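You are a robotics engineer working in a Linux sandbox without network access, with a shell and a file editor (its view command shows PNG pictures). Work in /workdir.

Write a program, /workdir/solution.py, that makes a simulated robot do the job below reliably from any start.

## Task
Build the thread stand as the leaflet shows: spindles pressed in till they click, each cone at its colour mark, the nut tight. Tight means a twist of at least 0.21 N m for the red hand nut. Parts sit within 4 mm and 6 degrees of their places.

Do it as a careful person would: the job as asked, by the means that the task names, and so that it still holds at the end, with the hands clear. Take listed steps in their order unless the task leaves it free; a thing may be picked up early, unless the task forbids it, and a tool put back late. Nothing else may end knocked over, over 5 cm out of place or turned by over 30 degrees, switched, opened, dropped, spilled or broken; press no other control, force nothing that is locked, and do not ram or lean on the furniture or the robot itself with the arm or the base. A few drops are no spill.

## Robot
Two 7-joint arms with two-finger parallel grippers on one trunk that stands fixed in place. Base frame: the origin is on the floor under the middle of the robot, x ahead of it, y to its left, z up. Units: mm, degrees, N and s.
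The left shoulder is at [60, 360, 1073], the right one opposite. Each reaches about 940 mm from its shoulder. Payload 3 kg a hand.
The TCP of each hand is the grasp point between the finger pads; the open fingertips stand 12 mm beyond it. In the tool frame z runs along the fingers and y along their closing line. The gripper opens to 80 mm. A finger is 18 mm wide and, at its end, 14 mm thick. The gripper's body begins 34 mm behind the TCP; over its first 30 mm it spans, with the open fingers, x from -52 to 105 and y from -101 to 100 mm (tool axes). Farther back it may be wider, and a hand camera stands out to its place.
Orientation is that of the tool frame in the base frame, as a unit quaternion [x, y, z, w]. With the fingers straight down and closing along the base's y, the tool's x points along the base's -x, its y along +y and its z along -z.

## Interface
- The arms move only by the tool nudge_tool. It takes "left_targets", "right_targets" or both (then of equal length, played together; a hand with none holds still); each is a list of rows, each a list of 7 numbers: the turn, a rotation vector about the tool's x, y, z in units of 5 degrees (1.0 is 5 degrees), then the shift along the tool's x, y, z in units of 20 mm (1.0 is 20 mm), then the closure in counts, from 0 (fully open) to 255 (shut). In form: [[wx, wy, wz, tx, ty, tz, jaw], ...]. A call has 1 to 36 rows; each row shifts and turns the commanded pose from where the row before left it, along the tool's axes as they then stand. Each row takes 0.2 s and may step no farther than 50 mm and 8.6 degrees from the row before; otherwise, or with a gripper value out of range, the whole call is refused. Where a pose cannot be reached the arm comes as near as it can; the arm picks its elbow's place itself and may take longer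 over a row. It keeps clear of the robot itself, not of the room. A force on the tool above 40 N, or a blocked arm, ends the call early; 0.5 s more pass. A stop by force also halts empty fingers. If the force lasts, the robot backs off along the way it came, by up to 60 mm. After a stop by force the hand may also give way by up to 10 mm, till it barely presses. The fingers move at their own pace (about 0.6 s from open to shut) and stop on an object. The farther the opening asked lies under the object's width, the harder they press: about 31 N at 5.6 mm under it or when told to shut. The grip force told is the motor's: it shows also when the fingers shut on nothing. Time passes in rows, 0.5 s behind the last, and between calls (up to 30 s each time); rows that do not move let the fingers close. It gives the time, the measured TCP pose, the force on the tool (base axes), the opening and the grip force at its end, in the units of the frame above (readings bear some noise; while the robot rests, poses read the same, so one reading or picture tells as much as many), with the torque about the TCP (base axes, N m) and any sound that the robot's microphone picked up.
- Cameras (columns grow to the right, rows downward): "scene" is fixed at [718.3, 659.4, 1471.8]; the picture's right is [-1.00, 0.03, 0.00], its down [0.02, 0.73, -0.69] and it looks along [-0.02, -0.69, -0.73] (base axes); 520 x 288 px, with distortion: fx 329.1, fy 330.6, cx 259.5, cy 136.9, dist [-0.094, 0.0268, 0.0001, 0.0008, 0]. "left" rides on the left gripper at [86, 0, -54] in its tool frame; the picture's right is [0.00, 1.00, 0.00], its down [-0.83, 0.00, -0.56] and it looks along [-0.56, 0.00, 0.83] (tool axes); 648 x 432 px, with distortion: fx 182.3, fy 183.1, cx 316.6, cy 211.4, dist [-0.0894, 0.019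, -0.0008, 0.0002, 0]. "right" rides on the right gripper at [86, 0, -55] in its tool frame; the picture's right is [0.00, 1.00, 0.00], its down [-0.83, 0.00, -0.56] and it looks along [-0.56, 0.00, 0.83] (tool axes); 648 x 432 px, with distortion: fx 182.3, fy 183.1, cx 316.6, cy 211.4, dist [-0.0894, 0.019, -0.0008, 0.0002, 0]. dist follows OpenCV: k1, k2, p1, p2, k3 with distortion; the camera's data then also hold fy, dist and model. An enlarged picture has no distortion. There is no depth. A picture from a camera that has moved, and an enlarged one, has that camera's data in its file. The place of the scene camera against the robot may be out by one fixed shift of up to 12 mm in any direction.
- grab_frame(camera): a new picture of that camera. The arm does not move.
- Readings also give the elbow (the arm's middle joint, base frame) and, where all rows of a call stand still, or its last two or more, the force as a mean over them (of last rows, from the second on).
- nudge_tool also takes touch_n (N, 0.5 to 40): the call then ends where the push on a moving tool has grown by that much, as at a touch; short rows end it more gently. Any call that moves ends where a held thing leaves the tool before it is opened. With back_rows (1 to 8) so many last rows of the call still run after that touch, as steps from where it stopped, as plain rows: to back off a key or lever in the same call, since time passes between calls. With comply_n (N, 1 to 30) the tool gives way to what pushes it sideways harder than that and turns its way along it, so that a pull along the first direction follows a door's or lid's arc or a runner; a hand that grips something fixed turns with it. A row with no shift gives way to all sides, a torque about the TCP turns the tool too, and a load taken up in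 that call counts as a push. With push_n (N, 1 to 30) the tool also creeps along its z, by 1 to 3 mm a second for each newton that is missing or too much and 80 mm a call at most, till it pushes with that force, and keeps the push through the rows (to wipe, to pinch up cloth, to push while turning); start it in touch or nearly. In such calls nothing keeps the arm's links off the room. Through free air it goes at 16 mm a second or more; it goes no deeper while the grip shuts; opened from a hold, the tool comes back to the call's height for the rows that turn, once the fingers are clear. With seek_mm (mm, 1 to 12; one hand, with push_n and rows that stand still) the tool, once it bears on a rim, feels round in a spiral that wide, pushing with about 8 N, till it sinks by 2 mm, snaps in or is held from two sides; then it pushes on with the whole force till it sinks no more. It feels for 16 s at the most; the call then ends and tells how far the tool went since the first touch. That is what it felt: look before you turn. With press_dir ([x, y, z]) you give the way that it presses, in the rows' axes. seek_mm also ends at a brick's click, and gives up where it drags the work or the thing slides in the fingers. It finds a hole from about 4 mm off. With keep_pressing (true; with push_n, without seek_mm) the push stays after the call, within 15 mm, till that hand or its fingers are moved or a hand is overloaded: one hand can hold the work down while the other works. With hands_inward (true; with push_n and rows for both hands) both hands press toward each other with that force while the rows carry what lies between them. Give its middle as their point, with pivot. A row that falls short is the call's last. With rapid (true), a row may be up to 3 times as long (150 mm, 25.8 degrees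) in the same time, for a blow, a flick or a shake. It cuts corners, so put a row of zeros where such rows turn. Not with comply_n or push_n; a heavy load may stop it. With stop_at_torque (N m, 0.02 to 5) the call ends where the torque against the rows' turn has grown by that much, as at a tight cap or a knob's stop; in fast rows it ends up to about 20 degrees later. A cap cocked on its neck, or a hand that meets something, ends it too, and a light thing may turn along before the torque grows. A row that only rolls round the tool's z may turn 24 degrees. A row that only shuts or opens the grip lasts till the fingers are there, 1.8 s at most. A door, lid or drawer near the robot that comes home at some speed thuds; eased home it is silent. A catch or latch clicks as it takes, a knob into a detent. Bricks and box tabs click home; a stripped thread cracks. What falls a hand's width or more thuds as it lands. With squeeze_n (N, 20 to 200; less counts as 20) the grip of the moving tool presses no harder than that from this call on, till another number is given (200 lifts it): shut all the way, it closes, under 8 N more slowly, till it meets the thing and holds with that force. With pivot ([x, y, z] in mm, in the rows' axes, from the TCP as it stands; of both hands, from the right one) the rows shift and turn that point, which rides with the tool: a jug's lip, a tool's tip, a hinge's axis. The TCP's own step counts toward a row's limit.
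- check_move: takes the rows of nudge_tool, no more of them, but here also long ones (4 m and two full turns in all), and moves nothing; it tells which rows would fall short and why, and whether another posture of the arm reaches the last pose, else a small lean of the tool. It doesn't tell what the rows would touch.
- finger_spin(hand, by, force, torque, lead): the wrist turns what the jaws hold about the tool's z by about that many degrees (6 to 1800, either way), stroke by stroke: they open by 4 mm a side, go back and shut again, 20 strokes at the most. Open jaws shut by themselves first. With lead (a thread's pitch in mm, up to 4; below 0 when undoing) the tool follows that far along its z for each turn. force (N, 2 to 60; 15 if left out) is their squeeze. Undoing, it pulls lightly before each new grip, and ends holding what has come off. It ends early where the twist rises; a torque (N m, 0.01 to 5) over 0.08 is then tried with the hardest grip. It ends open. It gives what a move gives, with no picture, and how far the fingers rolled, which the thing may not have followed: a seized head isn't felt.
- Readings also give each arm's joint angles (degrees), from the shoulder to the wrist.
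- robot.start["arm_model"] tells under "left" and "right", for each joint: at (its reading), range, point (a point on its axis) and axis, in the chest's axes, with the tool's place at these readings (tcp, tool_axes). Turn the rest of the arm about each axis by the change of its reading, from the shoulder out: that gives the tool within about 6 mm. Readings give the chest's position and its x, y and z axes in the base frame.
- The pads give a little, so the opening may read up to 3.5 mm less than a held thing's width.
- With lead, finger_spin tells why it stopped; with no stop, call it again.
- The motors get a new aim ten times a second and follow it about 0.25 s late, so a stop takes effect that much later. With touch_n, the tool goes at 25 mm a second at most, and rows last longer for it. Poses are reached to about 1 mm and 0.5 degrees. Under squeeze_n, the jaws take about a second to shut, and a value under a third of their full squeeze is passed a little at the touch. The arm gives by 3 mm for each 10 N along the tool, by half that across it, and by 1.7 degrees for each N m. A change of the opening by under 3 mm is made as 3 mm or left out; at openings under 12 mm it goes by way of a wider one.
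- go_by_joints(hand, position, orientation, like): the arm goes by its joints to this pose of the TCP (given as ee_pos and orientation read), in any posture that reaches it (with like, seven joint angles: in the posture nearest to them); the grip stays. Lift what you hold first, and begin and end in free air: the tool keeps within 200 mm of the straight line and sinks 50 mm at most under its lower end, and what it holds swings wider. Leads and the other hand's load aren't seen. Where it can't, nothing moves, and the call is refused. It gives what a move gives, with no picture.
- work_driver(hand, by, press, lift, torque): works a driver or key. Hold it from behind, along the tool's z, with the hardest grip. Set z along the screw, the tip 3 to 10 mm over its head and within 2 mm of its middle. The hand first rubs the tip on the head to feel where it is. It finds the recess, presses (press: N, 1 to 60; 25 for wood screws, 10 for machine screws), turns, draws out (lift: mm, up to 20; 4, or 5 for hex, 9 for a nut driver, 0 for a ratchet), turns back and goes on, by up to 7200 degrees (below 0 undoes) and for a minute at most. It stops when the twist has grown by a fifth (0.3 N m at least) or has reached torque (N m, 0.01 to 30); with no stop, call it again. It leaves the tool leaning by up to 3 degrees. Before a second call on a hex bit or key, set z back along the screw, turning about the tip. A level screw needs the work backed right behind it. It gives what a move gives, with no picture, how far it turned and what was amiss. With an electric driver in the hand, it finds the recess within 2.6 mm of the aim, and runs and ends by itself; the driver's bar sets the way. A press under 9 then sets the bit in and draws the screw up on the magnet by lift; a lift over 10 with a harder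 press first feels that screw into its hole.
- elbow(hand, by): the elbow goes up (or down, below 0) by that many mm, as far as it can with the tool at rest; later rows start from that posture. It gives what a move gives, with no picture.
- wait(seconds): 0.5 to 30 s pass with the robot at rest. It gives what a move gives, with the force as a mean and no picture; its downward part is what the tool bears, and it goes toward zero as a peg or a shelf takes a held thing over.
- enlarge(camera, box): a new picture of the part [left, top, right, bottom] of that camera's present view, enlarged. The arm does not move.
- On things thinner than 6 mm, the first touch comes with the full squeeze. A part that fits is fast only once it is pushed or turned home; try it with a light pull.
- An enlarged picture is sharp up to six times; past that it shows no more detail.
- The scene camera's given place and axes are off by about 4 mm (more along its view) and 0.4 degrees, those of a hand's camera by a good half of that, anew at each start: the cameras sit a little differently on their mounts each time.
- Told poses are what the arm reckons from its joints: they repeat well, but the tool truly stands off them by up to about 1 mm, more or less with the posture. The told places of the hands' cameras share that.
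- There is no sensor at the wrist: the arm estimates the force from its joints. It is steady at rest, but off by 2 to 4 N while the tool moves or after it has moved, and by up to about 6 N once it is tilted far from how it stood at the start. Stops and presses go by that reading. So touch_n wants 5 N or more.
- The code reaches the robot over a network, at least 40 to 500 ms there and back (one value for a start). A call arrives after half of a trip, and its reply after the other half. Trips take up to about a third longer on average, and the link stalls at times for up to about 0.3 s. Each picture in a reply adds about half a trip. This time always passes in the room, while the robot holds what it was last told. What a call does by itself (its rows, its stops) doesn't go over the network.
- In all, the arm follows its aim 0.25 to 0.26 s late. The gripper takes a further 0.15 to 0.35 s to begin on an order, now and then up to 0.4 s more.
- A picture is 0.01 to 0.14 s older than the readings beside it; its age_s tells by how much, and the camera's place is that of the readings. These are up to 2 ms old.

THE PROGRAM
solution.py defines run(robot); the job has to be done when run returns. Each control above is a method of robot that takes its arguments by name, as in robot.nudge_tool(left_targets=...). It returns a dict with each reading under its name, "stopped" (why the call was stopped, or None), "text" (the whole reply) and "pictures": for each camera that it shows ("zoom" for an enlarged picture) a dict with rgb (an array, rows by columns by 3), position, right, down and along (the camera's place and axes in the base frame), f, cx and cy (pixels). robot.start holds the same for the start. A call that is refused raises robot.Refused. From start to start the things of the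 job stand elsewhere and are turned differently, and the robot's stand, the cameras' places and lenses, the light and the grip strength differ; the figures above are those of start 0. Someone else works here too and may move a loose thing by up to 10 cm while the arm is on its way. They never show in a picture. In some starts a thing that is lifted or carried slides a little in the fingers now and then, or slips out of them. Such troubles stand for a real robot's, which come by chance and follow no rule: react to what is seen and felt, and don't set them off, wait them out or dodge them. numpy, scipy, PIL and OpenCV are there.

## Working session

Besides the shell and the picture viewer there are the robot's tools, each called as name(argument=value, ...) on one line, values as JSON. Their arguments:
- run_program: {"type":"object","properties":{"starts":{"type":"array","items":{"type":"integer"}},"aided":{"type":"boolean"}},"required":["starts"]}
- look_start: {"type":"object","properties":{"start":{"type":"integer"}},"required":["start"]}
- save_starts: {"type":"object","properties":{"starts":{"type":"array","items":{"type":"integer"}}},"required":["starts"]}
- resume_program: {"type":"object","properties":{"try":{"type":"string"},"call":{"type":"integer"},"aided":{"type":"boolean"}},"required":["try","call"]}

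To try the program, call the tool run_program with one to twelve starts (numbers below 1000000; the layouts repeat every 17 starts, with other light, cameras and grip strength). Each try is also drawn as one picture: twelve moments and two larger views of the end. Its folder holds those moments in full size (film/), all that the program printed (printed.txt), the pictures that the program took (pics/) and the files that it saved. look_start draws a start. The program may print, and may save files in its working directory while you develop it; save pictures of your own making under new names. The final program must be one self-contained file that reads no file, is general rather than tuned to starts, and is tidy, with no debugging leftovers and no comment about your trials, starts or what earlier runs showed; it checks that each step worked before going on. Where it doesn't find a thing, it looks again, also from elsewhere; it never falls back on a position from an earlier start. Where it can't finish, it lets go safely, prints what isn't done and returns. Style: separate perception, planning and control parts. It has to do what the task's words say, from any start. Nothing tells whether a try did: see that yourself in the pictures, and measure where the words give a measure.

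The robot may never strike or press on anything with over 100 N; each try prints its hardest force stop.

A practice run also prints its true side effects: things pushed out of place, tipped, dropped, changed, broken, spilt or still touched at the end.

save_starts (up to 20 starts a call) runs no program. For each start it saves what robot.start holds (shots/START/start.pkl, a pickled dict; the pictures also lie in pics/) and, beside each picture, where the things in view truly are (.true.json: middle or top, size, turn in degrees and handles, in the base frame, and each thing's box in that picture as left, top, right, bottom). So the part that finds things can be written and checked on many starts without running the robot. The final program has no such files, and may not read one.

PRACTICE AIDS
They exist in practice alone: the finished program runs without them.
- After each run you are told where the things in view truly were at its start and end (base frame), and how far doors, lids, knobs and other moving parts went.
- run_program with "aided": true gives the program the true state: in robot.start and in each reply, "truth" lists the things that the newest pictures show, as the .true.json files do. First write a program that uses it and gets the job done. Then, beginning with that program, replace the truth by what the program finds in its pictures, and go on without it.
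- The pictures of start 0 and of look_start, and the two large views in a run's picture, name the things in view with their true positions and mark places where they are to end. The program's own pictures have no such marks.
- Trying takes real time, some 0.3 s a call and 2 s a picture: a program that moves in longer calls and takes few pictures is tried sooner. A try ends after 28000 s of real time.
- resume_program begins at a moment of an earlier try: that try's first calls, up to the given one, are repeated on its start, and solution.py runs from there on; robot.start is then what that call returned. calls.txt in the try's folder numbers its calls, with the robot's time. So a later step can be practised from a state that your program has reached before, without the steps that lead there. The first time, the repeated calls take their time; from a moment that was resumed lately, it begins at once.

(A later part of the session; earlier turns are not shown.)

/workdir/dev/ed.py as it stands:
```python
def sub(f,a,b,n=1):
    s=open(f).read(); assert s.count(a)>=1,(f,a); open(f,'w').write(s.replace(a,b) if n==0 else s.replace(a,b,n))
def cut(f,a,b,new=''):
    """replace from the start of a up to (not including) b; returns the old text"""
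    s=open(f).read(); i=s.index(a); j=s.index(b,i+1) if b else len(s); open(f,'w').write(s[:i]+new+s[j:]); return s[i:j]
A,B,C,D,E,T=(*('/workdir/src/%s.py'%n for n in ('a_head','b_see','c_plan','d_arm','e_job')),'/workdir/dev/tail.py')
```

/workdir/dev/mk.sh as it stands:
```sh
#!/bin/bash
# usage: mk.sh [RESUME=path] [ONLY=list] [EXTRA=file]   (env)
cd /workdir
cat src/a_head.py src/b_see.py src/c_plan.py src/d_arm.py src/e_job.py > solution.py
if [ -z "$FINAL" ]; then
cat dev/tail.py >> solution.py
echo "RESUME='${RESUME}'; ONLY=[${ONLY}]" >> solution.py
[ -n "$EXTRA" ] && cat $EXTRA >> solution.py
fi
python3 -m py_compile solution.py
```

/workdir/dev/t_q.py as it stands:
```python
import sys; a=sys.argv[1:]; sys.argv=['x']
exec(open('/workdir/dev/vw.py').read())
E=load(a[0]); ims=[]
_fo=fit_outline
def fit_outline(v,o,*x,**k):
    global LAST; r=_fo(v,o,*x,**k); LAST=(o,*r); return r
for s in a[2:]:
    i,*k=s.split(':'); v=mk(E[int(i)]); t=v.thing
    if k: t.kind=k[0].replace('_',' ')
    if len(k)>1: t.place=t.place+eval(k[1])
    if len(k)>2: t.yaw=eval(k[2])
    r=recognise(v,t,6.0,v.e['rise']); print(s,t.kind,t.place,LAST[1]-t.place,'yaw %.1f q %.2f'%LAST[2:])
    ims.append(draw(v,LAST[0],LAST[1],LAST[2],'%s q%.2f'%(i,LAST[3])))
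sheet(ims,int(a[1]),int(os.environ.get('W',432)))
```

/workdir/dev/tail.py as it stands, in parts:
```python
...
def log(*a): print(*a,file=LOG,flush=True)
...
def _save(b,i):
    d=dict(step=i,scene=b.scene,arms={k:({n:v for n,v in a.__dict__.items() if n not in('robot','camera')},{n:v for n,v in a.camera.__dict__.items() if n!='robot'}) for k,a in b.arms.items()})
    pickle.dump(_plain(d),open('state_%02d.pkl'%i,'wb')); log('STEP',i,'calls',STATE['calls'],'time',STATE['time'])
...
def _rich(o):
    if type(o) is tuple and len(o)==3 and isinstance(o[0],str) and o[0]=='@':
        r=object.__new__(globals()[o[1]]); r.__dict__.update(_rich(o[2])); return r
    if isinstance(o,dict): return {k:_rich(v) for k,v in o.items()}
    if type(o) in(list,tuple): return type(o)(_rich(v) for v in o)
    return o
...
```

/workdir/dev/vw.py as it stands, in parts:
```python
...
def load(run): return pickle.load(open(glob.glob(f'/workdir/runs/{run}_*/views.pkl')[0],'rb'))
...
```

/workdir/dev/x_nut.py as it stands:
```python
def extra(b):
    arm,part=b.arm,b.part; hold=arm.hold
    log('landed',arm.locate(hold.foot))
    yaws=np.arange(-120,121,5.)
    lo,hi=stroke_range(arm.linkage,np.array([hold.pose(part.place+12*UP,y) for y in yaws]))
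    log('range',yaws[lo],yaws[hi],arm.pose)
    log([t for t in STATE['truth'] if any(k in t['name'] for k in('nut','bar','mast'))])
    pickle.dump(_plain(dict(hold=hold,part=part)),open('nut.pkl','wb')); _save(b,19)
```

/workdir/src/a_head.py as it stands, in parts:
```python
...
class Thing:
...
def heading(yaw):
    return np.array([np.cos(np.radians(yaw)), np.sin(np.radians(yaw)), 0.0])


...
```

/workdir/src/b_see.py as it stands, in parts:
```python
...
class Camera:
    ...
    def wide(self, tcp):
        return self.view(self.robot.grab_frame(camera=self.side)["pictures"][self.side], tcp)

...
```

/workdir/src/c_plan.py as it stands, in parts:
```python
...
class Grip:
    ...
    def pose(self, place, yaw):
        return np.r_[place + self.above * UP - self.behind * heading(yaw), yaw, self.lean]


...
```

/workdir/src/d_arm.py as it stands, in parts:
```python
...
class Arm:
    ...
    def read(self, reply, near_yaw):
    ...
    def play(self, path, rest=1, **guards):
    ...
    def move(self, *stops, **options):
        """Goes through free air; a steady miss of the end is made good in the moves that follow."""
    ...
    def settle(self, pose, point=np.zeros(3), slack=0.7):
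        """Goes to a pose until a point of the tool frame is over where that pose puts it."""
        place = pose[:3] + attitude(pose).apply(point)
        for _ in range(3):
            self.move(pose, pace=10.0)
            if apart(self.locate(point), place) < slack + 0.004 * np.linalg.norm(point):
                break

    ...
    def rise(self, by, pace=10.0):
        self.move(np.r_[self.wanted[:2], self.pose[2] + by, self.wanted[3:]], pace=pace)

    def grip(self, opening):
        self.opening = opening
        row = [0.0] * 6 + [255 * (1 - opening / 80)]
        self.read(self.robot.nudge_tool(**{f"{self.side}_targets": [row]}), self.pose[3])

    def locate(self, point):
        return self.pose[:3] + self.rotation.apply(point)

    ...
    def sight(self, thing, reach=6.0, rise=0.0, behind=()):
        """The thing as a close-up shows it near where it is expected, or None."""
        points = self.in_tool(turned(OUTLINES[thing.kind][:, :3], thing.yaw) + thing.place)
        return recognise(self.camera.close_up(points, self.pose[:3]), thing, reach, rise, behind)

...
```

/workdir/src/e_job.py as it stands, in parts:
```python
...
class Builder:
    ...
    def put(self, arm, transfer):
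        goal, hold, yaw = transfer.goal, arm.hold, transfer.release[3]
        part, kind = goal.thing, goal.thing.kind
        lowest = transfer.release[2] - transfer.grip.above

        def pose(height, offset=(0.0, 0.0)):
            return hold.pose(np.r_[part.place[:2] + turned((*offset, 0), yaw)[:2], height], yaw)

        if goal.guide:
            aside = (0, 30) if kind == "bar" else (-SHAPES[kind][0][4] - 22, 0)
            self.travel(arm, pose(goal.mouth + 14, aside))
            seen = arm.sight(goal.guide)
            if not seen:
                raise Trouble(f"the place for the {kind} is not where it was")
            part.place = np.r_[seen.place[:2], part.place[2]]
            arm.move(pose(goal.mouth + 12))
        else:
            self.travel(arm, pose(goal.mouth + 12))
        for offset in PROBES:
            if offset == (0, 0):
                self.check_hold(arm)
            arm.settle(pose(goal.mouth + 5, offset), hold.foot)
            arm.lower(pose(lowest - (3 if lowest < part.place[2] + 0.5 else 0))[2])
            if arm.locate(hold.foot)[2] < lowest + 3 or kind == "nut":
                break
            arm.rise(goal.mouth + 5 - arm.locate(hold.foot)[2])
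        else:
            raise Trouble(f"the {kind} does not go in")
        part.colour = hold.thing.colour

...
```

```bash
cd /workdir && python3 dev/t_q.py 013 3 5 7 8 && python3 - <<'EOF'
import cv2,numpy as np
a=cv2.imread('/workdir/tmp/m.png'); f=cv2.imread('/workdir/runs/013_start0/film.png')[600:]
f=cv2.resize(f,(a.shape[1],f.shape[0]*a.shape[1]//f.shape[1])); cv2.imwrite('/workdir/tmp/m.png',np.vstack([a,f]))
EOF
```

```text
5 mast [810.82  13.92 756.  ] [ 0.35 -0.39  0.  ] yaw 0.3 q 0.58
7 bar [599.42  -4.   740.  ] [0.14 0.21 0.  ] yaw -6.8 q 0.81
8 mast [810.75  13.4  756.  ] [ 0.1  -2.02  0.  ] yaw 0.6 q 0.41
```

View /workdir/tmp/m.png

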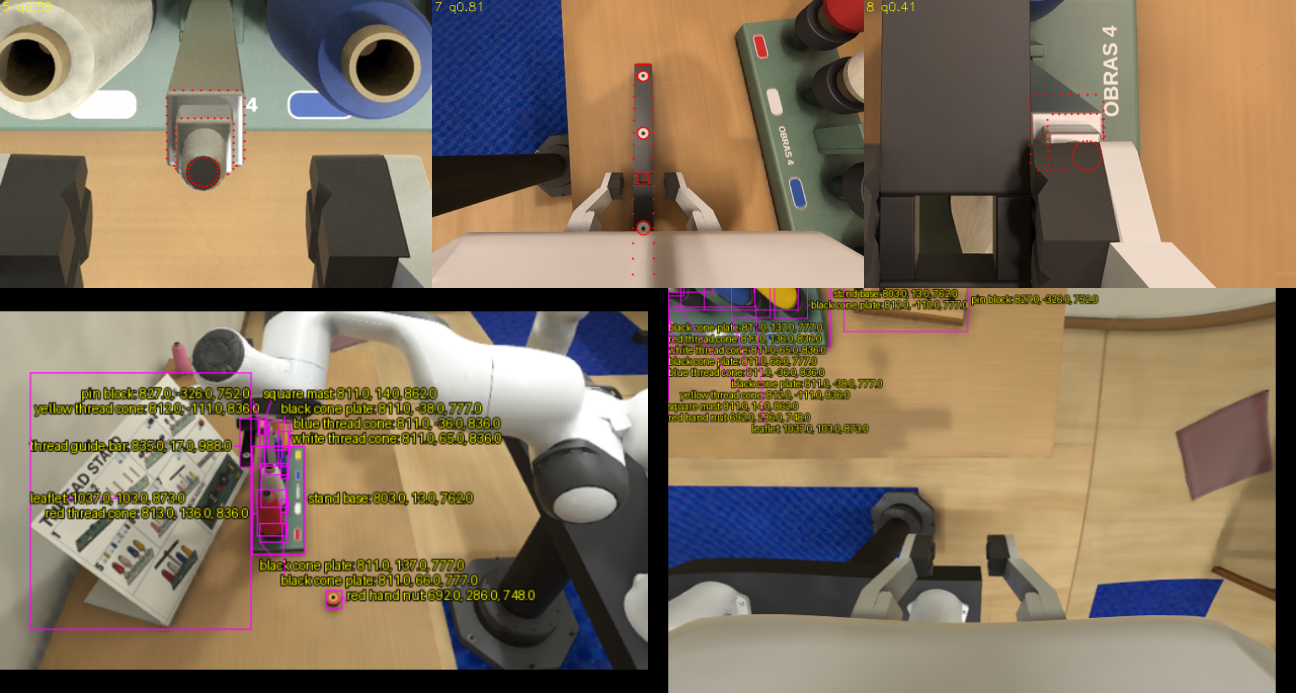

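```bash
cd /workdir && python3 - <<'EOF'
exec(open('/workdir/dev/ed.py').read())
sub(E,'aside = (0, 30) if kind == "bar" else','aside = (-28, 28 * np.sign(heading(yaw)[1])) if kind == "bar" else')
EOF
RESUME=/workdir/runs/013_start0/state_17.pkl EXTRA=dev/x_nut.py dev/mk.sh; tail -16 runs/013_start0/calls.txt | cut -c1-100
```

```text
377 765.7 s nudge_tool
378 768.1 s nudge_tool
379 768.2 s enlarge
380 774.9 s nudge_tool
381 776.1 s nudge_tool
382 781.6 s nudge_tool
383 781.8 s grab_frame
384 783.5 s enlarge
385 784.9 s nudge_tool
386 786.1 s nudge_tool
387 788.2 s nudge_tool
388 789.4 s nudge_tool
389 790.9 s nudge_tool
390 798.6 s nudge_tool
391 805.3 s nudge_tool
392 805.5 s enlarge
```

resume_program(try="013_start0", call=379, aided=true)

```text
start 0: the program ran to its end; ended at 853 s after 36 calls; force stops 0; side effects: ts nut is still touched; picture: runs/014_start0/film.png
truly, at the start (base frame, mm): stand base middle [803.0, 13.0, 762.0], turned -90.0 degrees; black cone plate middle [626.0, -218.0, 745.0], turned -85.0 degrees; cone holder middle [660.0, 133.0, 757.0], turned -86.0 degrees; red thread cone middle [603.0, 299.0, 794.0], turned -64.0 degrees; black cone plate middle [636.0, -297.0, 745.0], turned -88.0 degrees; cone holder middle [709.0, 57.0, 757.0], turned -94.0 degrees; white thread cone middle [817.0, 243.0, 794.0], turned -86.0 degrees; black cone plate middle [732.0, -222.0, 745.0], turned -82.0 degrees; cone holder middle [663.0, -51.0, 757.0], turned -113.0 degrees; blue thread cone middle [832.0, 333.0, 794.0], turned -119.0 degrees; black cone plate middle [720.0, -304.0, 745.0], turned -96.0 degrees; cone holder middle [681.0, -120.0, 757.0], turned -111.0 degrees; yellow thread cone middle [684.0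, 206.0, 794.0], turned -89.0 degrees; square mast middle [839.0, -237.0, 851.0], turned -98.0 degrees; thread guide bar middle [599.0, -5.0, 746.0], turned -97.0 degrees; spindle middle [833.0, -281.0, 795.0], turned -98.0 degrees
truly, at the end (base frame, mm): stand base middle [803.0, 13.0, 762.0], turned -90.0 degrees; black cone plate middle [811.0, 137.0, 777.0], turned -60.0 degrees; red thread cone middle [813.0, 136.0, 836.0], turned -19.0 degrees; black cone plate middle [812.0, -110.0, 777.0], turned -19.0 degrees; white thread cone middle [811.0, 65.0, 836.0], turned -161.0 degrees; black cone plate middle [811.0, 66.0, 777.0], turned -44.0 degrees; blue thread cone middle [811.0, -36.0, 836.0], turned -148.0 degrees; black cone plate middle [811.0, -38.0, 777.0], turned -73.0 degrees; yellow thread cone middle [812.0, -111.0, 836.0], turned -109.0 degrees; square mast middle [811.0, 13.0, 863.0], turned -90.0 degrees; thread guide bar middle [811.0, 14.0, 952.0], turned 90.0 degrees; red hand nut middle [811.0, 13.0, 973.0], turned -98.0 degrees; leaflet middle [1037.0, 103.0, 873.0], turned -106.0 degrees; pin block middle [827.0, -326.0, 752.0], turned -98.0 degrees
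```

```bash
cd /workdir && cut -c1-190 runs/014_start0/log.txt | sed -n '12,70p'
```

```text
    9 l [599.5  -4.1 767.2  83.2  40. ] e [-0.6 -0.1  0.2 -0.1 -0.2] F [-0.7  2.1 -1.9] T -0.07 g 21.8  
    11 l [ 782.6   41.7 1000.2  270.2   39.8] e [-0.   0.2  0.2  0.3 -0. ] F [-1.5  1.3  0.2] T 0.34 g 21.8  
  see 2 mast [810.7  13.4 756. ] d [0.7 0.3 0. ] yaw 0.2 q 0.58 [([811.0, 14.0], [756.0, 969.0], -90.0, 0)]
    13 l [811.4  14.1 998.2 270.2  39.8] e [ 0.1  0.3 -0.1  0.3 -0. ] F [-1.6  2.2 -0.6] T 0.33 g 21.8  
  see 3 bar [  0.4  -0.  -17.2] d [-0.1  0.1  0. ] yaw -90.0 q 0.81 []
    15 l [811.3  14.  991.2 270.2  39.8] e [ 0.3  0.6  0.   0.3 -0. ] F [-0.6  2.3  0.4] T 0.32 g 21.8  
    16 l [811.3  14.  959.2 270.2  39.8] e [-0.   0.2  3.8  0.3 -0. ] F [-1.2  1.4  1.5] T 0.26 g 21.8 touch ["stopped in row 15 (left hand): touch; cmd lies on the row's line, as far along 
    17 l [811.3  14.  959.2 270.2  39.8] e [0.3 0.3 3.8 0.2 0.1] F [-1.7  1.5  7.1] T 0.25 g 21.8 touch 
    18 l grip 38 37.7 [811.5  14.4 962.9 270.4  39.9] F [-1.4  0.6  1.1] 
    19 l [811.3  14.  985.7 270.2  39.8] e [-0.   0.3  0.3  0.3 -0. ] F [-2.3 -0.5  1.7] T 0.17 g 37.7  
  see 4 bar [811.4  13.7 945. ] d [-0.9 -0.3  0. ] yaw 0.8 q 0.82 [([811.0, 14.0], [946.0, 958.0], 90.0, 0)]
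STEP 18 calls 20 time 815.5
==== ('nut',)
PICK nut [693.3 286.3 740. ] Grip(side='left', lean=30, behind=1, above=17) [692.3 286.4 757.   -5.   30. ] -> [809.8  13.8 976.4 -24.8  30. ]
    21 l grip 44 43.9 [811.3  14.3 986.  270.5  39.8] F [-2.4 -0.6  1.7] 
    23 l [692.3 286.4 784.7  -5.   30. ] e [-0.6 -0.3 -0.8  0.1  0.2] F [0.4 2.3 1. ] T -0.02 g 43.9  
  survey 5 p0 h0 s1 c0 n1 b0 m0
  see 6 nut [693.  286.3 740. ] d [-0.5 -0.3  0. ] yaw 0.0 q 0.73 [([692.0, 286.0], [740.0, 756.0], -77.0, 0)]
    26 l [691.5 286.1 784.7  -5.   30. ] e [ 0.2 -0.  -0.6  0.1  0.2] F [0.4 2.2 1.1] T -0.02 g 43.9  
    27 l [691.5 286.1 757.   -5.   30. ] e [-0.1 -0.5 -0.5  0.1  0.2] F [-1.5  1.   2. ] T 0.09 g 43.9 touch 
    28 l grip 0.0 28.6 [691.4 285.6 756.5  -4.9  30.2] F [-1.5  1.   2. ] 
    29 l [691.5 286.1 766.5  -5.   30. ] e [ 0.1 -0.2 -0.2  0.1  0.2] F [-2.3  1.8  0.6] T -0.05 g 28.6  
    30 l [776.2  29.3 999.5 -24.8  30.2] e [0.5 0.1 0.  0.  0.1] F [-1.8  0.8  1.6] T -0.03 g 28.6  
  see 7 mast [810.7  13.4 756. ] d [ 0.9 -0.2  0. ] yaw -0.2 q 0.55 [([811.0, 14.0], [756.0, 969.0], -90.0, 0)]
    32 l [810.6  13.6 997.5 -24.8  30.2] e [-0.1  0.1  0.   0.   0.1] F [-0.9 -1.1  0. ] T 0.12 g 28.6  
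  see 8 nut [  1.1  -0.  -16.5] d [ 0.3 -0.1  0. ] yaw 5.0 q 0.70 []
    34 l [810.5  13.9 990.5 -24.8  30.2] e [ 0.2 -0.2  0.2  0.   0.1] F [-0.6 -1.1  1.3] T 0.2 g 28.6  
    35 l [810.5  13.9 975.9 -24.8  30.2] e [ 0.3  0.   6.2  0.1 -0.1] F [-0.6  0.2  1.7] T 0.09 g 28.6 touch ["stopped in row 7 (left hand): touch; cmd lies on the row's line, as far along a
    36 l [810.5  13.9 975.9 -24.8  30.2] e [ 0.5 -0.2  6.2  0.1 -0.1] F [-0.7  0.1  1.9] T 0.08 g 28.6 touch ["stopped in row 4 (left hand): touch; cmd lies on the row's line, as far along a
landed [812.1  13.  965.6]
range -55.0 40.0 [811.   13.7 982.1 -24.7  30.1]
[{'name': 'square mast', 'centre': [811.0, 13.0, 863.0], 'size': [16.0, 16.0, 213.0], 'yaw': -90.0, 'tilt': 0, 'foot_top_z': [756.0, 969.0]}, {'name': 'thread guide bar', 'centre': [811.0, 1
STEP 19 calls 36 time 853.0
END 36 853.0 real 77
```

```bash
cd /workdir && cat > dev/x_nut2.py <<'EOF'
def extra(b):
    d=_rich(pickle.load(open('/workdir/runs/014_start0/nut.pkl','rb'))); hold,part=d['hold'],d['part']; arm=b.arms['left']
    def nut():
        arm.wide(); log([(t['name'][-4:],t['centre'],t['yaw'],t['tilt']) for t in STATE['truth'] if any(k in t['name'] for k in('nut','bar','mast'))])
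    z=arm.locate(hold.foot)[2]; yaw=arm.wanted[3]; xy=part.place[:2]
    def arc(a,b,z0,z1):
        n=int(abs(b-a)/7)+1
        return np.array([hold.pose(np.r_[xy,z0+(z1-z0)*t],a+(b-a)*t) for t in np.arange(n+1)/n])
    for i in range(6):
        ok=arm.play(arc(yaw,-55,z-2.5,z-3),rest=2,stop_at_torque=0.3); nut()
        if not ok: log(arm.text)
        arm.grip(40); yaw=40
        arm.play(arc(arm.wanted[3],yaw,z,z)); arm.grip(0)
    arm.sight(Thing('nut',np.r_[xy,z]),rise=9)
    _save(b,19)
EOF
RESUME=/workdir/runs/014_start0/state_19.pkl EXTRA=dev/x_nut2.py dev/mk.sh; tail -1 runs/014_start0/calls.txt
```

```text
415 853.0 s nudge_tool
```

resume_program(try="014_start0", call=415, aided=true)

```text
start 0: the program ran to its end; ended at 913 s after 31 calls; force stops 0; side effects: ts nut is still touched; picture: runs/015_start0/film.png
truly, at the start (base frame, mm): stand base middle [803.0, 13.0, 762.0], turned -90.0 degrees; black cone plate middle [626.0, -218.0, 745.0], turned -85.0 degrees; cone holder middle [660.0, 133.0, 757.0], turned -86.0 degrees; red thread cone middle [603.0, 299.0, 794.0], turned -64.0 degrees; black cone plate middle [636.0, -297.0, 745.0], turned -88.0 degrees; cone holder middle [709.0, 57.0, 757.0], turned -94.0 degrees; white thread cone middle [817.0, 243.0, 794.0], turned -86.0 degrees; black cone plate middle [732.0, -222.0, 745.0], turned -82.0 degrees; cone holder middle [663.0, -51.0, 757.0], turned -113.0 degrees; blue thread cone middle [832.0, 333.0, 794.0], turned -119.0 degrees; black cone plate middle [720.0, -304.0, 745.0], turned -96.0 degrees; cone holder middle [681.0, -120.0, 757.0], turned -111.0 degrees; yellow thread cone middle [684.0, 206.0, 794.0], turned -89.0 degrees; square mast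 middle [839.0, -237.0, 851.0], turned -98.0 degrees; thread guide bar middle [599.0, -5.0, 746.0], turned -97.0 degrees; spindle middle [833.0, -281.0, 795.0], turned -98.0 degrees
truly, at the end (base frame, mm): stand base middle [803.0, 13.0, 762.0], turned -90.0 degrees; black cone plate middle [811.0, 137.0, 777.0], turned -60.0 degrees; red thread cone middle [813.0, 136.0, 836.0], turned -19.0 degrees; black cone plate middle [812.0, -110.0, 777.0], turned -19.0 degrees; white thread cone middle [811.0, 65.0, 836.0], turned -161.0 degrees; black cone plate middle [811.0, 66.0, 777.0], turned -44.0 degrees; blue thread cone middle [811.0, -36.0, 836.0], turned -148.0 degrees; black cone plate middle [811.0, -38.0, 777.0], turned -73.0 degrees; yellow thread cone middle [812.0, -111.0, 836.0], turned -109.0 degrees; square mast middle [811.0, 13.0, 863.0], turned -91.0 degrees; thread guide bar middle [812.0, 12.0, 952.0], turned 89.0 degrees; spindle middle [811.0, -38.0, 806.0], turned -78.0 degrees; red hand nut middle [812.0, 12.0, 972.0], turned 162.0 degrees; leaflet middle [1037.0, 103.0, 873.0], turned -106.0 degrees; pin block middle [827.0, -326.0, 752.0], turned -98.0 degrees
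```

```bash
cd /workdir && cut -c1-170 runs/015_start0/log.txt | head -60
```

```text
    1 l [811.   14.4 979.1 -55.   30.2] e [0.1 0.1 2.8 0.3 0.1] F [-2.5 -1.3  6.4] T 0.31 g 28.6  
[('mast', [811.0, 13.0, 862.0], -93.0, 0), (' bar', [811.0, 14.0, 952.0], 87.0, 0), (' nut', [811.0, 13.0, 973.0], -128.0, 0)]
    3 l grip 40 39.6 [811.   14.5 981.8 -54.8  30.3] F [-1.7 -0.9  1.4] 
    4 l [810.5  12.4 982.1  40.   30.2] e [ 0.4 -0.4  0.2  0.2 -0.2] F [0.4 0.3 1.6] T 0.07 g 39.6  
    5 l grip 0 28.6 [810.9  12.  982.4  40.   29.9] F [0.5 0.4 2.2] 
    6 l [811.   14.4 979.1 -55.   30.2] e [-0.5 -0.7  2.9  0.   0.2] F [-0.7  0.2  5.9] T 0.07 g 28.6  
[('mast', [811.0, 13.0, 862.0], -92.0, 0), (' bar', [811.0, 12.0, 952.0], 88.0, 0), (' nut', [811.0, 12.0, 973.0], 138.0, 0)]
    8 l grip 40 39.6 [811.   14.8 979.8 -55.   30.4] F [-1.   1.7  3.2] 
    9 l [810.5  12.4 982.1  40.   30.2] e [ 0.1 -0.7  0.4  0.1 -0.4] F [-1.6 -0.7  1.1] T -0.07 g 39.6  
    10 l grip 0 28.9 [810.6  12.  982.3  40.   29.9] F [-1.7 -0.4  1.5] 
    11 l [811.   14.4 979.1 -55.   30.2] e [-0.3  0.3  2.6 -0.1  0.1] F [-1.1  0.   4.6] T 0.22 g 28.7  
[('mast', [811.0, 13.0, 862.0], -92.0, 0), (' bar', [812.0, 12.0, 952.0], 87.0, 0), (' nut', [812.0, 13.0, 973.0], 44.0, 0)]
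    13 l grip 40 39.8 [810.8  14.4 979.6 -55.1  30.4] F [-0.3  0.4  0.9] 
    14 l [810.5  12.4 982.1  40.   30.2] e [-0.2 -0.4  0.5  0.4 -0.2] F [-0.8  0.2 -0.6] T -0.09 g 39.8  
    15 l grip 0 29.1 [810.4  12.  982.8  40.2  30. ] F [-0.8  0.3 -0.2] 
    16 l [811.   14.4 979.1 -55.   30.2] e [-1.7 -1.9  3.6 25.1  0.1] F [-2.3 -0.6  1.3] T 0.28 g 29.1  ['stopped in row 12 (left hand): the torque grew by the amount ask
[('mast', [811.0, 13.0, 863.0], -90.0, 0), (' bar', [811.0, 12.0, 952.0], 90.0, 0), (' nut', [811.0, 12.0, 972.0], -27.0, 0)]
time: 886.9
left_ee_pos: [809.3, 12.5, 982.7]
left_orientation: [0.932, -0.25, 0.253, 0.065]
left_wrist_force: [-2.3, -0.6, 1.3]
left_torque: [-0.32, 0.19, 0.28]
left_finger_gap: 29.1
left_grasp_force: 31.0
left_joint angles: [3.6, 47.0, 28.3, 77.4, -29.1, 31.3, -170.5]
left_elbow: [337.9, 304.0, 1236.0]
right_ee_pos: [479.4, -439.2, 1060.9]
right_orientation: [0.984, 0.0, 0.175, 0.001]
right_wrist_force: [-1.3, -0.1, 0.9]
right_torque: [-0.17, -0.22, 0.08]
right_finger_gap: 31.6
right_grasp_force: 0.0
right_joint angles: [-25.2, -30.1, 14.5, 155.5, 19.2, 35.3, -205.3]
right_elbow: [-11.9, -303.0, 1386.0]
left joints allow a turn about the tool's z of: [50.0, -330.0]
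chest position: [0.1, 0.1, 1073.1]
chest axes: [[1.0, 0.0001, 0.0], [-0.0001, 1.0, -0.0002], [0.0, 0.0002, 1.0]]
stopped in row 12 (left hand): the torque grew by the amount asked; the commanded pose is now the measured one
    18 l grip 40 40.1 [809.8  13.  982.5 -30.   30.2] F [-2.6 -0.7  0.3] 
    19 l [810.5  12.4 982.1  40.   30.2] e [ 0.7 -0.1 -0.6  0.   0. ] F [-1.   0.4  0.8] T -0.02 g 40.1  
    20 l grip 0 28.9 [811.2  12.4 981.7  40.1  30.3] F [-1.1  0.4  0.9] 
    21 l [811.   14.4 979.1 -55.   30.2] e [ 0.   0.2  2.3 -0.2  0.2] F [-2.8 -0.3  5.6] T 0.27 g 29.1  
[('mast', [811.0, 13.0, 862.0], -93.0, 0), (' bar', [811.0, 13.0, 952.0], 87.0, 0), (' nut', [811.0, 14.0, 972.0], -122.0, 0)]
    23 l grip 40 40.0 [810.8  15.2 979.6 -55.3  30.2] F [-1.   0.6  2.8] 
    24 l [810.5  12.4 982.1  40.   30.2] e [ 0.5 -0.1 -0.3 -0.2  0. ] F [-0.4  1.8  1.1] T -0.14 g 40.0  
    25 l grip 0 28.6 [811.   12.2 982.   39.8  30.2] F [-0.4  1.8  1.5] 
    26 l [811.   14.4 979.1 -55.   30.2] e [-1.   0.1  2.7 18.7  0.1] F [-0.6 -0.7  2.8] T 0.06 g 28.6  ['stopped in row 13 (left hand): the torque grew by the amount ask
[('mast', [811.0, 13.0, 862.0], -91.0, 0), (' bar', [811.0, 13.0, 952.0], 88.0, 0), (' nut', [811.0, 13.0, 972.0], 162.0, 0)]
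time: 907.1
left_ee_pos: [810.0, 14.5, 981.8]
left_orientation: [0.917, -0.301, 0.248, 0.08]
left_wrist_force: [-0.6, -0.7, 2.8]
left_torque: [-0.17, 0.18, 0.06]
left_finger_gap: 28.6
left_grasp_force: 31.0
left_joint angles: [-0.3, 48.8, 33.4, 76.9, -28.7, 32.3, -178.9]
left_elbow: [343.0, 316.1, 1229.0]
right_ee_pos: [479.4, -439.1, 1060.9]
right_orientation: [0.984, 0.0, 0.175, 0.001]
right_wrist_force: [-1.0, 0.5, -1.6]
```

```bash
cd /workdir && cat > dev/x_nut3.py <<'EOF'
def extra(b):
    d=_rich(pickle.load(open('/workdir/runs/014_start0/nut.pkl','rb'))); hold,part=d['hold'],d['part']; arm=b.arms['left']
    def nut():
        arm.wide(); T=[(t['name'][-4:],t['centre'],t['yaw'],t['tilt']) for t in STATE['truth'] if any(k in t['name'] for k in('nut','bar','mast'))]; log(T); return T[-1][1][2]
    z=962; yaw=arm.wanted[3]; xy=part.place[:2]
    def arc(a,b,z0,z1):
        n=int(abs(b-a)/7)+1
        return np.array([hold.pose(np.r_[xy,z0+(z1-z0)*t],a+(b-a)*t) for t in np.arange(n+1)/n])
    for i in range(30):
        arm.grip(40); yaw=40
        arm.play(arc(arm.wanted[3],yaw,z,z)); arm.grip(0)
        ok=arm.play(arc(yaw,-55,z,z-0.4),rest=2,stop_at_torque=0.6); h=nut(); log('CALL',STATE['calls'])
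        z=max(h-9,959)
        _save(b,20+i)
        if not ok and h<968: break
    arm.sight(Thing('nut',np.r_[xy,z]),rise=9)
EOF
RESUME=/workdir/runs/015_start0/state_19.pkl EXTRA=dev/x_nut3.py dev/mk.sh; tail -1 runs/015_start0/calls.txt
```

```text
446 913.0 s enlarge
```

resume_program(try="015_start0", call=446, aided=true)

```text
start 0: the program ran to its end; ended at 1111 s after 96 calls; force stops 0; side effects: ts nut is still touched; picture: runs/016_start0/film.png
truly, at the start (base frame, mm): stand base middle [803.0, 13.0, 762.0], turned -90.0 degrees; black cone plate middle [626.0, -218.0, 745.0], turned -85.0 degrees; cone holder middle [660.0, 133.0, 757.0], turned -86.0 degrees; red thread cone middle [603.0, 299.0, 794.0], turned -64.0 degrees; black cone plate middle [636.0, -297.0, 745.0], turned -88.0 degrees; cone holder middle [709.0, 57.0, 757.0], turned -94.0 degrees; white thread cone middle [817.0, 243.0, 794.0], turned -86.0 degrees; black cone plate middle [732.0, -222.0, 745.0], turned -82.0 degrees; cone holder middle [663.0, -51.0, 757.0], turned -113.0 degrees; blue thread cone middle [832.0, 333.0, 794.0], turned -119.0 degrees; black cone plate middle [720.0, -304.0, 745.0], turned -96.0 degrees; cone holder middle [681.0, -120.0, 757.0], turned -111.0 degrees; yellow thread cone middle [684.0, 206.0, 794.0], turned -89.0 degrees; square mast middle [839.0, -237.0, 851.0], turned -98.0 degrees; thread guide bar middle [599.0, -5.0, 746.0], turned -97.0 degrees; spindle middle [833.0, -281.0, 795.0], turned -98.0 degrees
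truly, at the end (base frame, mm): stand base middle [803.0, 13.0, 762.0], turned -90.0 degrees; black cone plate middle [811.0, 137.0, 777.0], turned -60.0 degrees; red thread cone middle [813.0, 136.0, 836.0], turned -19.0 degrees; black cone plate middle [812.0, -110.0, 777.0], turned -19.0 degrees; white thread cone middle [811.0, 65.0, 836.0], turned -161.0 degrees; black cone plate middle [811.0, 66.0, 777.0], turned -44.0 degrees; blue thread cone middle [811.0, -36.0, 836.0], turned -148.0 degrees; black cone plate middle [811.0, -38.0, 777.0], turned -73.0 degrees; yellow thread cone middle [812.0, -111.0, 836.0], turned -109.0 degrees; square mast middle [814.0, 12.0, 863.0], turned -90.0 degrees; thread guide bar middle [817.0, 11.0, 952.0], turned 90.0 degrees; red hand nut middle [818.0, 11.0, 966.0], turned -126.0 degrees; leaflet middle [1037.0, 103.0, 873.0], turned -106.0 degrees; pin block middle [827.0, -326.0, 752.0], turned -98.0 degrees
```

```bash
cd /workdir && grep -E "\-55\. .* e |mast|END|Error|see" runs/016_start0/log.txt | sed "s/('mast', //; s/(' bar', //; s/(' nut', //" | paste - - | cut -c1-250 | sed 's/  */ /g'
```

```text
 4 l [811. 14.4 978.1 -55. 30.2] e [-0.4 -0.4 0. 0.4 0. ] F [-3.4 -1. 0.9] T 0.27 g 29.2 	[[811.0, 13.0, 863.0], -92.0, 0), [812.0, 12.0, 952.0], 87.0, 0), [812.0, 12.0, 972.0], 67.0, 0)]
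 9 l [811. 14.4 979.1 -55. 30.2] e [-0.9 0. 0.5 0.4 0.2] F [-2.2 -0.3 0.3] T 0.14 g 29.1 	[[811.0, 13.0, 863.0], -93.0, 0), [811.0, 12.0, 952.0], 87.0, 0), [811.0, 13.0, 971.0], -28.0, 0)]
 14 l [811. 14.4 978.1 -55. 30.2] e [-1. 0. 0.9 0.4 -0.1] F [-1. -1.2 2. ] T 0.2 g 28.9 	[[811.0, 13.0, 863.0], -92.0, 0), [811.0, 12.0, 952.0], 87.0, 0), [811.0, 12.0, 971.0], -123.0, 0)]
 19 l [811. 14.4 978.1 -55. 30.2] e [-1.7 0. 1.4 0.2 0.1] F [-1.1 -0.6 0.4] T 0.26 g 28.6 	[[811.0, 13.0, 863.0], -92.0, 0), [811.0, 12.0, 952.0], 87.0, 0), [811.0, 12.0, 971.0], 142.0, 0)]
 24 l [811. 14.4 978.1 -55. 30.2] e [-1.4 0.1 2.1 0.2 0. ] F [-1. 0.5 1.8] T 0.15 g 28.6 	[[811.0, 13.0, 863.0], -92.0, 0), [811.0, 12.0, 952.0], 87.0, 0), [811.0, 12.0, 970.0], 48.0, 0)]
 29 l [811. 14.4 977.1 -55. 30.2] e [-1.6 0.8 2.2 0.2 -0.2] F [-2.5 1.6 -0.1] T 0.23 g 28.7 	[[811.0, 13.0, 863.0], -92.0, 0), [811.0, 12.0, 952.0], 86.0, 0), [811.0, 12.0, 970.0], -47.0, 0)]
 34 l [811. 14.4 977.1 -55. 30.2] e [-1.9 0.6 2.6 0.2 -0. ] F [-0.5 1.9 1.1] T 0.22 g 29.1 	[[811.0, 13.0, 863.0], -92.0, 0), [810.0, 12.0, 952.0], 86.0, 0), [811.0, 12.0, 970.0], -141.0, 0)]
 39 l [811. 14.4 977.1 -55. 30.2] e [-2.2 0.2 2.8 0.4 -0.1] F [-0.4 0.4 1.9] T 0.11 g 29.1 	[[811.0, 13.0, 863.0], -92.0, 1), [810.0, 12.0, 952.0], 86.0, 1), [810.0, 12.0, 969.0], 124.0, 0)]
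 44 l [811. 14.4 976.1 -55. 30.2] e [-2.7 0.8 3.4 -0.1 0. ] F [-3. -1.3 1.4] T 0.3 g 28.9 	[[810.0, 13.0, 863.0], -92.0, 0), [810.0, 12.0, 952.0], 86.0, 0), [810.0, 12.0, 969.0], 29.0, 0)]
 49 l [811. 14.4 976.1 -55. 30.2] e [-2.8 0.6 3.9 0.2 -0.1] F [0.5 0.2 1.7] T 0.1 g 28.6 	[[810.0, 13.0, 863.0], -92.0, 1), [810.0, 12.0, 952.0], 86.0, 1), [810.0, 12.0, 969.0], -66.0, 0)]
 54 l [811. 14.4 976.1 -55. 30.2] e [-2.9 0.8 4.1 0.4 0.1] F [-0.5 -0.3 0.9] T 0.24 g 28.4 	[[810.0, 13.0, 863.0], -92.0, 1), [810.0, 12.0, 952.0], 86.0, 1), [810.0, 12.0, 968.0], -161.0, 0)]
 59 l [811. 14.4 975.1 -55. 30.2] e [-3.4 0.2 4.4 0.3 -0.2] F [-0.5 1. 3. ] T 0.14 g 28.6 	[[810.0, 12.0, 863.0], -92.0, 1), [810.0, 11.0, 952.0], 86.0, 1), [810.0, 11.0, 968.0], 105.0, 1)]
 64 l [811. 14.4 975.1 -55. 30.2] e [-3.7 0.4 4.6 0.4 0. ] F [ 0.1 -0.1 2. ] T 0.16 g 28.7 	[[810.0, 12.0, 863.0], -92.0, 1), [810.0, 11.0, 952.0], 86.0, 1), [810.0, 11.0, 968.0], 11.0, 1)]
 69 l [811. 14.4 975.1 -55. 30.2] e [-3.9 0.4 5.3 0.1 -0. ] F [-0.3 1.1 2.2] T 0.15 g 28.9 	[[810.0, 12.0, 863.0], -91.0, 1), [810.0, 11.0, 952.0], 87.0, 1), [810.0, 11.0, 967.0], -83.0, 1)]
 74 l [811. 14.4 975.1 -55. 30.2] e [-4.3 0.4 5.9 0.2 -0.1] F [-0.4 1.5 3.1] T 0.01 g 28.7 	[[810.0, 12.0, 863.0], -92.0, 1), [809.0, 11.0, 953.0], 87.0, 1), [809.0, 11.0, 967.0], -178.0, 1)]
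 79 l [811. 14.4 975.1 -55. 30.2] e [-4.2 0.3 5.8 -0. 0.1] F [-0.8 0.3 1.1] T 0.22 g 28.4 	[[810.0, 12.0, 863.0], -91.0, 1), [809.0, 11.0, 952.0], 87.0, 1), [810.0, 10.0, 967.0], 86.0, 1)]
 84 l [811. 14.4 975.1 -55. 30.2] e [-5.1 0.8 6.7 0.3 0.1] F [0. 0.3 2.7] T 0.21 g 28.1 	[[810.0, 12.0, 863.0], -91.0, 1), [809.0, 11.0, 952.0], 88.0, 1), [809.0, 11.0, 966.0], -9.0, 1)]
 89 l [811. 14.4 975.1 -55. 30.2] e [-5. 0.7 6.8 0.3 -0.1] F [-0.9 -0.3 2. ] T 0.47 g 28.2 	[[810.0, 12.0, 863.0], -92.0, 1), [809.0, 11.0, 952.0], 88.0, 1), [809.0, 11.0, 966.0], -102.0, 1)]
 94 l [811. 14.4 975.1 -55. 30.2] e [-7.3 -2.5 14.1 43.4 0.6] F [0.1 0.4 2.5] T 0.01 g 0.0 ['stopped in row 9 (left hand): the held thing left the tool; the commanded pose is now the measured one']	[[814.0, 12.0, 863.0], -90.0, 2), [817.0, 1
 see 19 nut [811.6 13.2 959. ] d None q 0.37 [([818.0, 11.0], [957.0, 975.0], -126.0, 2)]	END 96 1110.1 real 387
```

```bash
cd /workdir && grep -E "^ +[0-9]+ l" runs/016_start0/log.txt | sed -n '21,36p;65,80p' | cut -c1-150 | sed 's/  */ /g'; grep -n "nudge" runs/016_start0/calls.txt | tail -2
```

```text
 26 l grip 40 40.5 [809.7 14.5 980.2 -54.8 30.2] F [-0.8 0.6 1.8] 
 27 l [810.5 12.4 977.5 40. 30.2] e [-1.8 -0.5 1.2 0.1 0.2] F [-0.1 -0.4 -0.1] T 0.03 g 40.5 
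 28 l grip 0 28.7 [808.9 11.9 979.6 40.1 30.3] F [-0.4 -0.3 0.3] 
 29 l [811. 14.4 977.1 -55. 30.2] e [-1.6 0.8 2.2 0.2 -0.2] F [-2.5 1.6 -0.1] T 0.23 g 28.7 
 31 l grip 40 39.8 [809.4 15.2 979.4 -54.7 29.9] F [-2.4 1.3 -0.1] 
 32 l [810.5 12.4 977.5 40. 30.2] e [-1.7 -0.5 2.4 0.2 0.2] F [-0.6 0.9 0.5] T -0.11 g 39.8 
 33 l grip 0 29.1 [808.7 12. 979.8 40.3 30.4] F [-0.5 0.3 1. ] 
 34 l [811. 14.4 977.1 -55. 30.2] e [-1.9 0.6 2.6 0.2 -0. ] F [-0.5 1.9 1.1] T 0.22 g 29.1 
 36 l grip 40 40.0 [809.4 14.6 980.3 -54.8 30.1] F [-0.5 -0.2 1.2] 
 37 l [810.5 12.4 977.5 40. 30.2] e [-2. -0.6 2.7 0.2 0.2] F [-1.2 0.6 -0.6] T -0.07 g 40.0 
 38 l grip 0 29.1 [808.4 11.9 980.2 40.2 30.4] F [-1.3 0.6 -0.6] 
 39 l [811. 14.4 977.1 -55. 30.2] e [-2.2 0.2 2.8 0.4 -0.1] F [-0.4 0.4 1.9] T 0.11 g 29.1 
 41 l grip 40 40.1 [809. 14.8 980.2 -55. 30.1] F [ 0.4 -0.5 2.9] 
 42 l [810.5 12.4 976.5 40. 30.2] e [-2.1 -0.3 3.3 0.2 0.2] F [-2.1 -0.9 0.6] T 0.11 g 40.1 
 43 l grip 0 28.9 [808.4 12.2 979.6 40.2 30.3] F [-2.1 -1. 0.7] 
 44 l [811. 14.4 976.1 -55. 30.2] e [-2.7 0.8 3.4 -0.1 0. ] F [-3. -1.3 1.4] T 0.3 g 28.9 
 81 l grip 40 40.5 [806.9 14.7 981.1 -54.9 30.2] F [-1.5 -0.7 0.9] 
 82 l [810.5 12.4 975.5 40. 30.2] e [-5.1 -0.3 5.6 0.4 0.2] F [-2.1 0. 1.4] T 0.15 g 40.5 
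 83 l grip 0 28.1 [805.6 12.3 982.1 40.4 30.4] F [-2.2 0.4 1.8] 
 84 l [811. 14.4 975.1 -55. 30.2] e [-5.1 0.8 6.7 0.3 0.1] F [0. 0.3 2.7] T 0.21 g 28.1 
 86 l grip 40 40.1 [806. 15.2 981.9 -54.7 29.8] F [-1.6 0.4 2.8] 
 87 l [810.5 12.4 975.5 40. 30.2] e [-4.9 -0.3 5.6 0.3 0.4] F [-0.2 0. 1.3] T 0.09 g 40.1 
 88 l grip 0 28.2 [805.9 12.3 981.9 40.2 30.5] F [ 0.1 -0.4 1.8] 
 89 l [811. 14.4 975.1 -55. 30.2] e [-5. 0.7 6.8 0.3 -0.1] F [-0.9 -0.3 2. ] T 0.47 g 28.2 
 91 l grip 40 40.1 [806.1 14.9 982.1 -54.7 30.1] F [-0.7 -1.7 2.7] 
 92 l [810.5 12.4 975.5 40. 30.2] e [-5.5 -0.6 7.1 0.2 -0. ] F [-1.6 -0.2 1.3] T 0.01 g 40.1 
 93 l grip 0 28.1 [805.1 11.8 982.6 40.1 30.3] F [-1. -0.7 1.6] 
 94 l [811. 14.4 975.1 -55. 30.2] e [-7.3 -2.5 14.1 43.4 0.6] F [0.1 0.4 2.5] T 0.01 g 0.0 ['stopped in row 9 (left hand): the held thing lef
539:539 1107.2 s nudge_tool
540:540 1110.1 s nudge_tool
```

```bash
cd /workdir && grep -E "STEP 3[5-8]" runs/016_start0/log.txt; cat > dev/x_nut4.py <<'EOF'
def extra(b):
    d=_rich(pickle.load(open('/workdir/runs/014_start0/nut.pkl','rb'))); hold,part=d['hold'],d['part']; arm=b.arms['left']
    def nut():
        arm.wide(); T=[(t['centre'],t['yaw'],t['tilt']) for t in STATE['truth'] if any(k in t['name'] for k in('nut','bar','mast'))]; log('   T',T)
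    z=959; xy=np.array([811.,13.4])
    def arc(a,b,z0,z1):
        n=int(abs(b-a)/7)+1
        return np.array([hold.pose(np.r_[xy,z0+(z1-z0)*t],a+(b-a)*t) for t in np.arange(n+1)/n])
    for i in range(3):
        arm.grip(42); yaw=40
        arm.move(*arc(arm.wanted[3],yaw,z,z)[1::3],hold.pose(np.r_[xy,z],yaw)); arm.settle(hold.pose(np.r_[xy,z],yaw)); arm.move(hold.pose(np.r_[xy,z],yaw)); arm.grip(0); nut()
        for y in np.arange(40,-50,-10) if i else (40,10,-20,-30,-40):
            y2=y-10 if (i or y<0) else y-30
            ok=arm.play(arc(y,y2,z,z),rest=3); nut()
            if not ok: return
    arm.grip(42); arm.rise(30); arm.sight(Thing('nut',np.r_[xy,z]),rise=9)
EOF
RESUME=/workdir/runs/016_start0/state_36.pkl EXTRA=dev/x_nut4.py dev/mk.sh
```

```text
STEP 35 calls 80 time 1079.5
STEP 36 calls 85 time 1090.1
STEP 37 calls 90 time 1100.8
STEP 38 calls 95 time 1110.1
```

resume_program(try="016_start0", call=531, aided=true)

```text
start 0: the program ran to its end; ended at 1177 s after 69 calls; force stops 0; side effects: none; picture: runs/017_start0/film.png
truly, at the start (base frame, mm): stand base middle [803.0, 13.0, 762.0], turned -90.0 degrees; black cone plate middle [626.0, -218.0, 745.0], turned -85.0 degrees; cone holder middle [660.0, 133.0, 757.0], turned -86.0 degrees; red thread cone middle [603.0, 299.0, 794.0], turned -64.0 degrees; black cone plate middle [636.0, -297.0, 745.0], turned -88.0 degrees; cone holder middle [709.0, 57.0, 757.0], turned -94.0 degrees; white thread cone middle [817.0, 243.0, 794.0], turned -86.0 degrees; black cone plate middle [732.0, -222.0, 745.0], turned -82.0 degrees; cone holder middle [663.0, -51.0, 757.0], turned -113.0 degrees; blue thread cone middle [832.0, 333.0, 794.0], turned -119.0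 degrees; black cone plate middle [720.0, -304.0, 745.0], turned -96.0 degrees; cone holder middle [681.0, -120.0, 757.0], turned -111.0 degrees; yellow thread cone middle [684.0, 206.0, 794.0], turned -89.0 degrees; square mast middle [839.0, -237.0, 851.0], turned -98.0 degrees; thread guide bar middle [599.0, -5.0, 746.0], turned -97.0 degrees; spindle middle [833.0, -281.0, 795.0], turned -98.0 degrees
truly, at the end (base frame, mm): stand base middle [803.0, 13.0, 762.0], turned -90.0 degrees; black cone plate middle [811.0, 137.0, 777.0], turned -60.0 degrees; cone holder middle [812.0, -38.0, 799.0], turned -126.0 degrees; red thread cone middle [813.0, 136.0, 836.0], turned -19.0 degrees; black cone plate middle [812.0, -110.0, 777.0], turned -19.0 degrees; white thread cone middle [811.0, 65.0, 836.0], turned -161.0 degrees; black cone plate middle [811.0, 66.0, 777.0], turned -44.0 degrees; blue thread cone middle [811.0, -36.0, 836.0], turned -148.0 degrees; black cone plate middle [811.0, -38.0, 777.0], turned -73.0 degrees; yellow thread cone middle [812.0, -111.0, 836.0], turned -109.0 degrees; square mast middle [811.0, 13.0, 862.0], turned -92.0 degrees; thread guide bar middle [811.0, 14.0, 952.0], turned 87.0 degrees; spindle middle [811.0, -38.0, 806.0], turned -78.0 degrees; red hand nut middle [811.0, 13.0, 966.0], turned -142.0 degrees; leaflet middle [1037.0, 103.0, 873.0], turned -106.0 degrees; pin block middle [827.0, -326.0, 752.0], turned -98.0 degrees
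```

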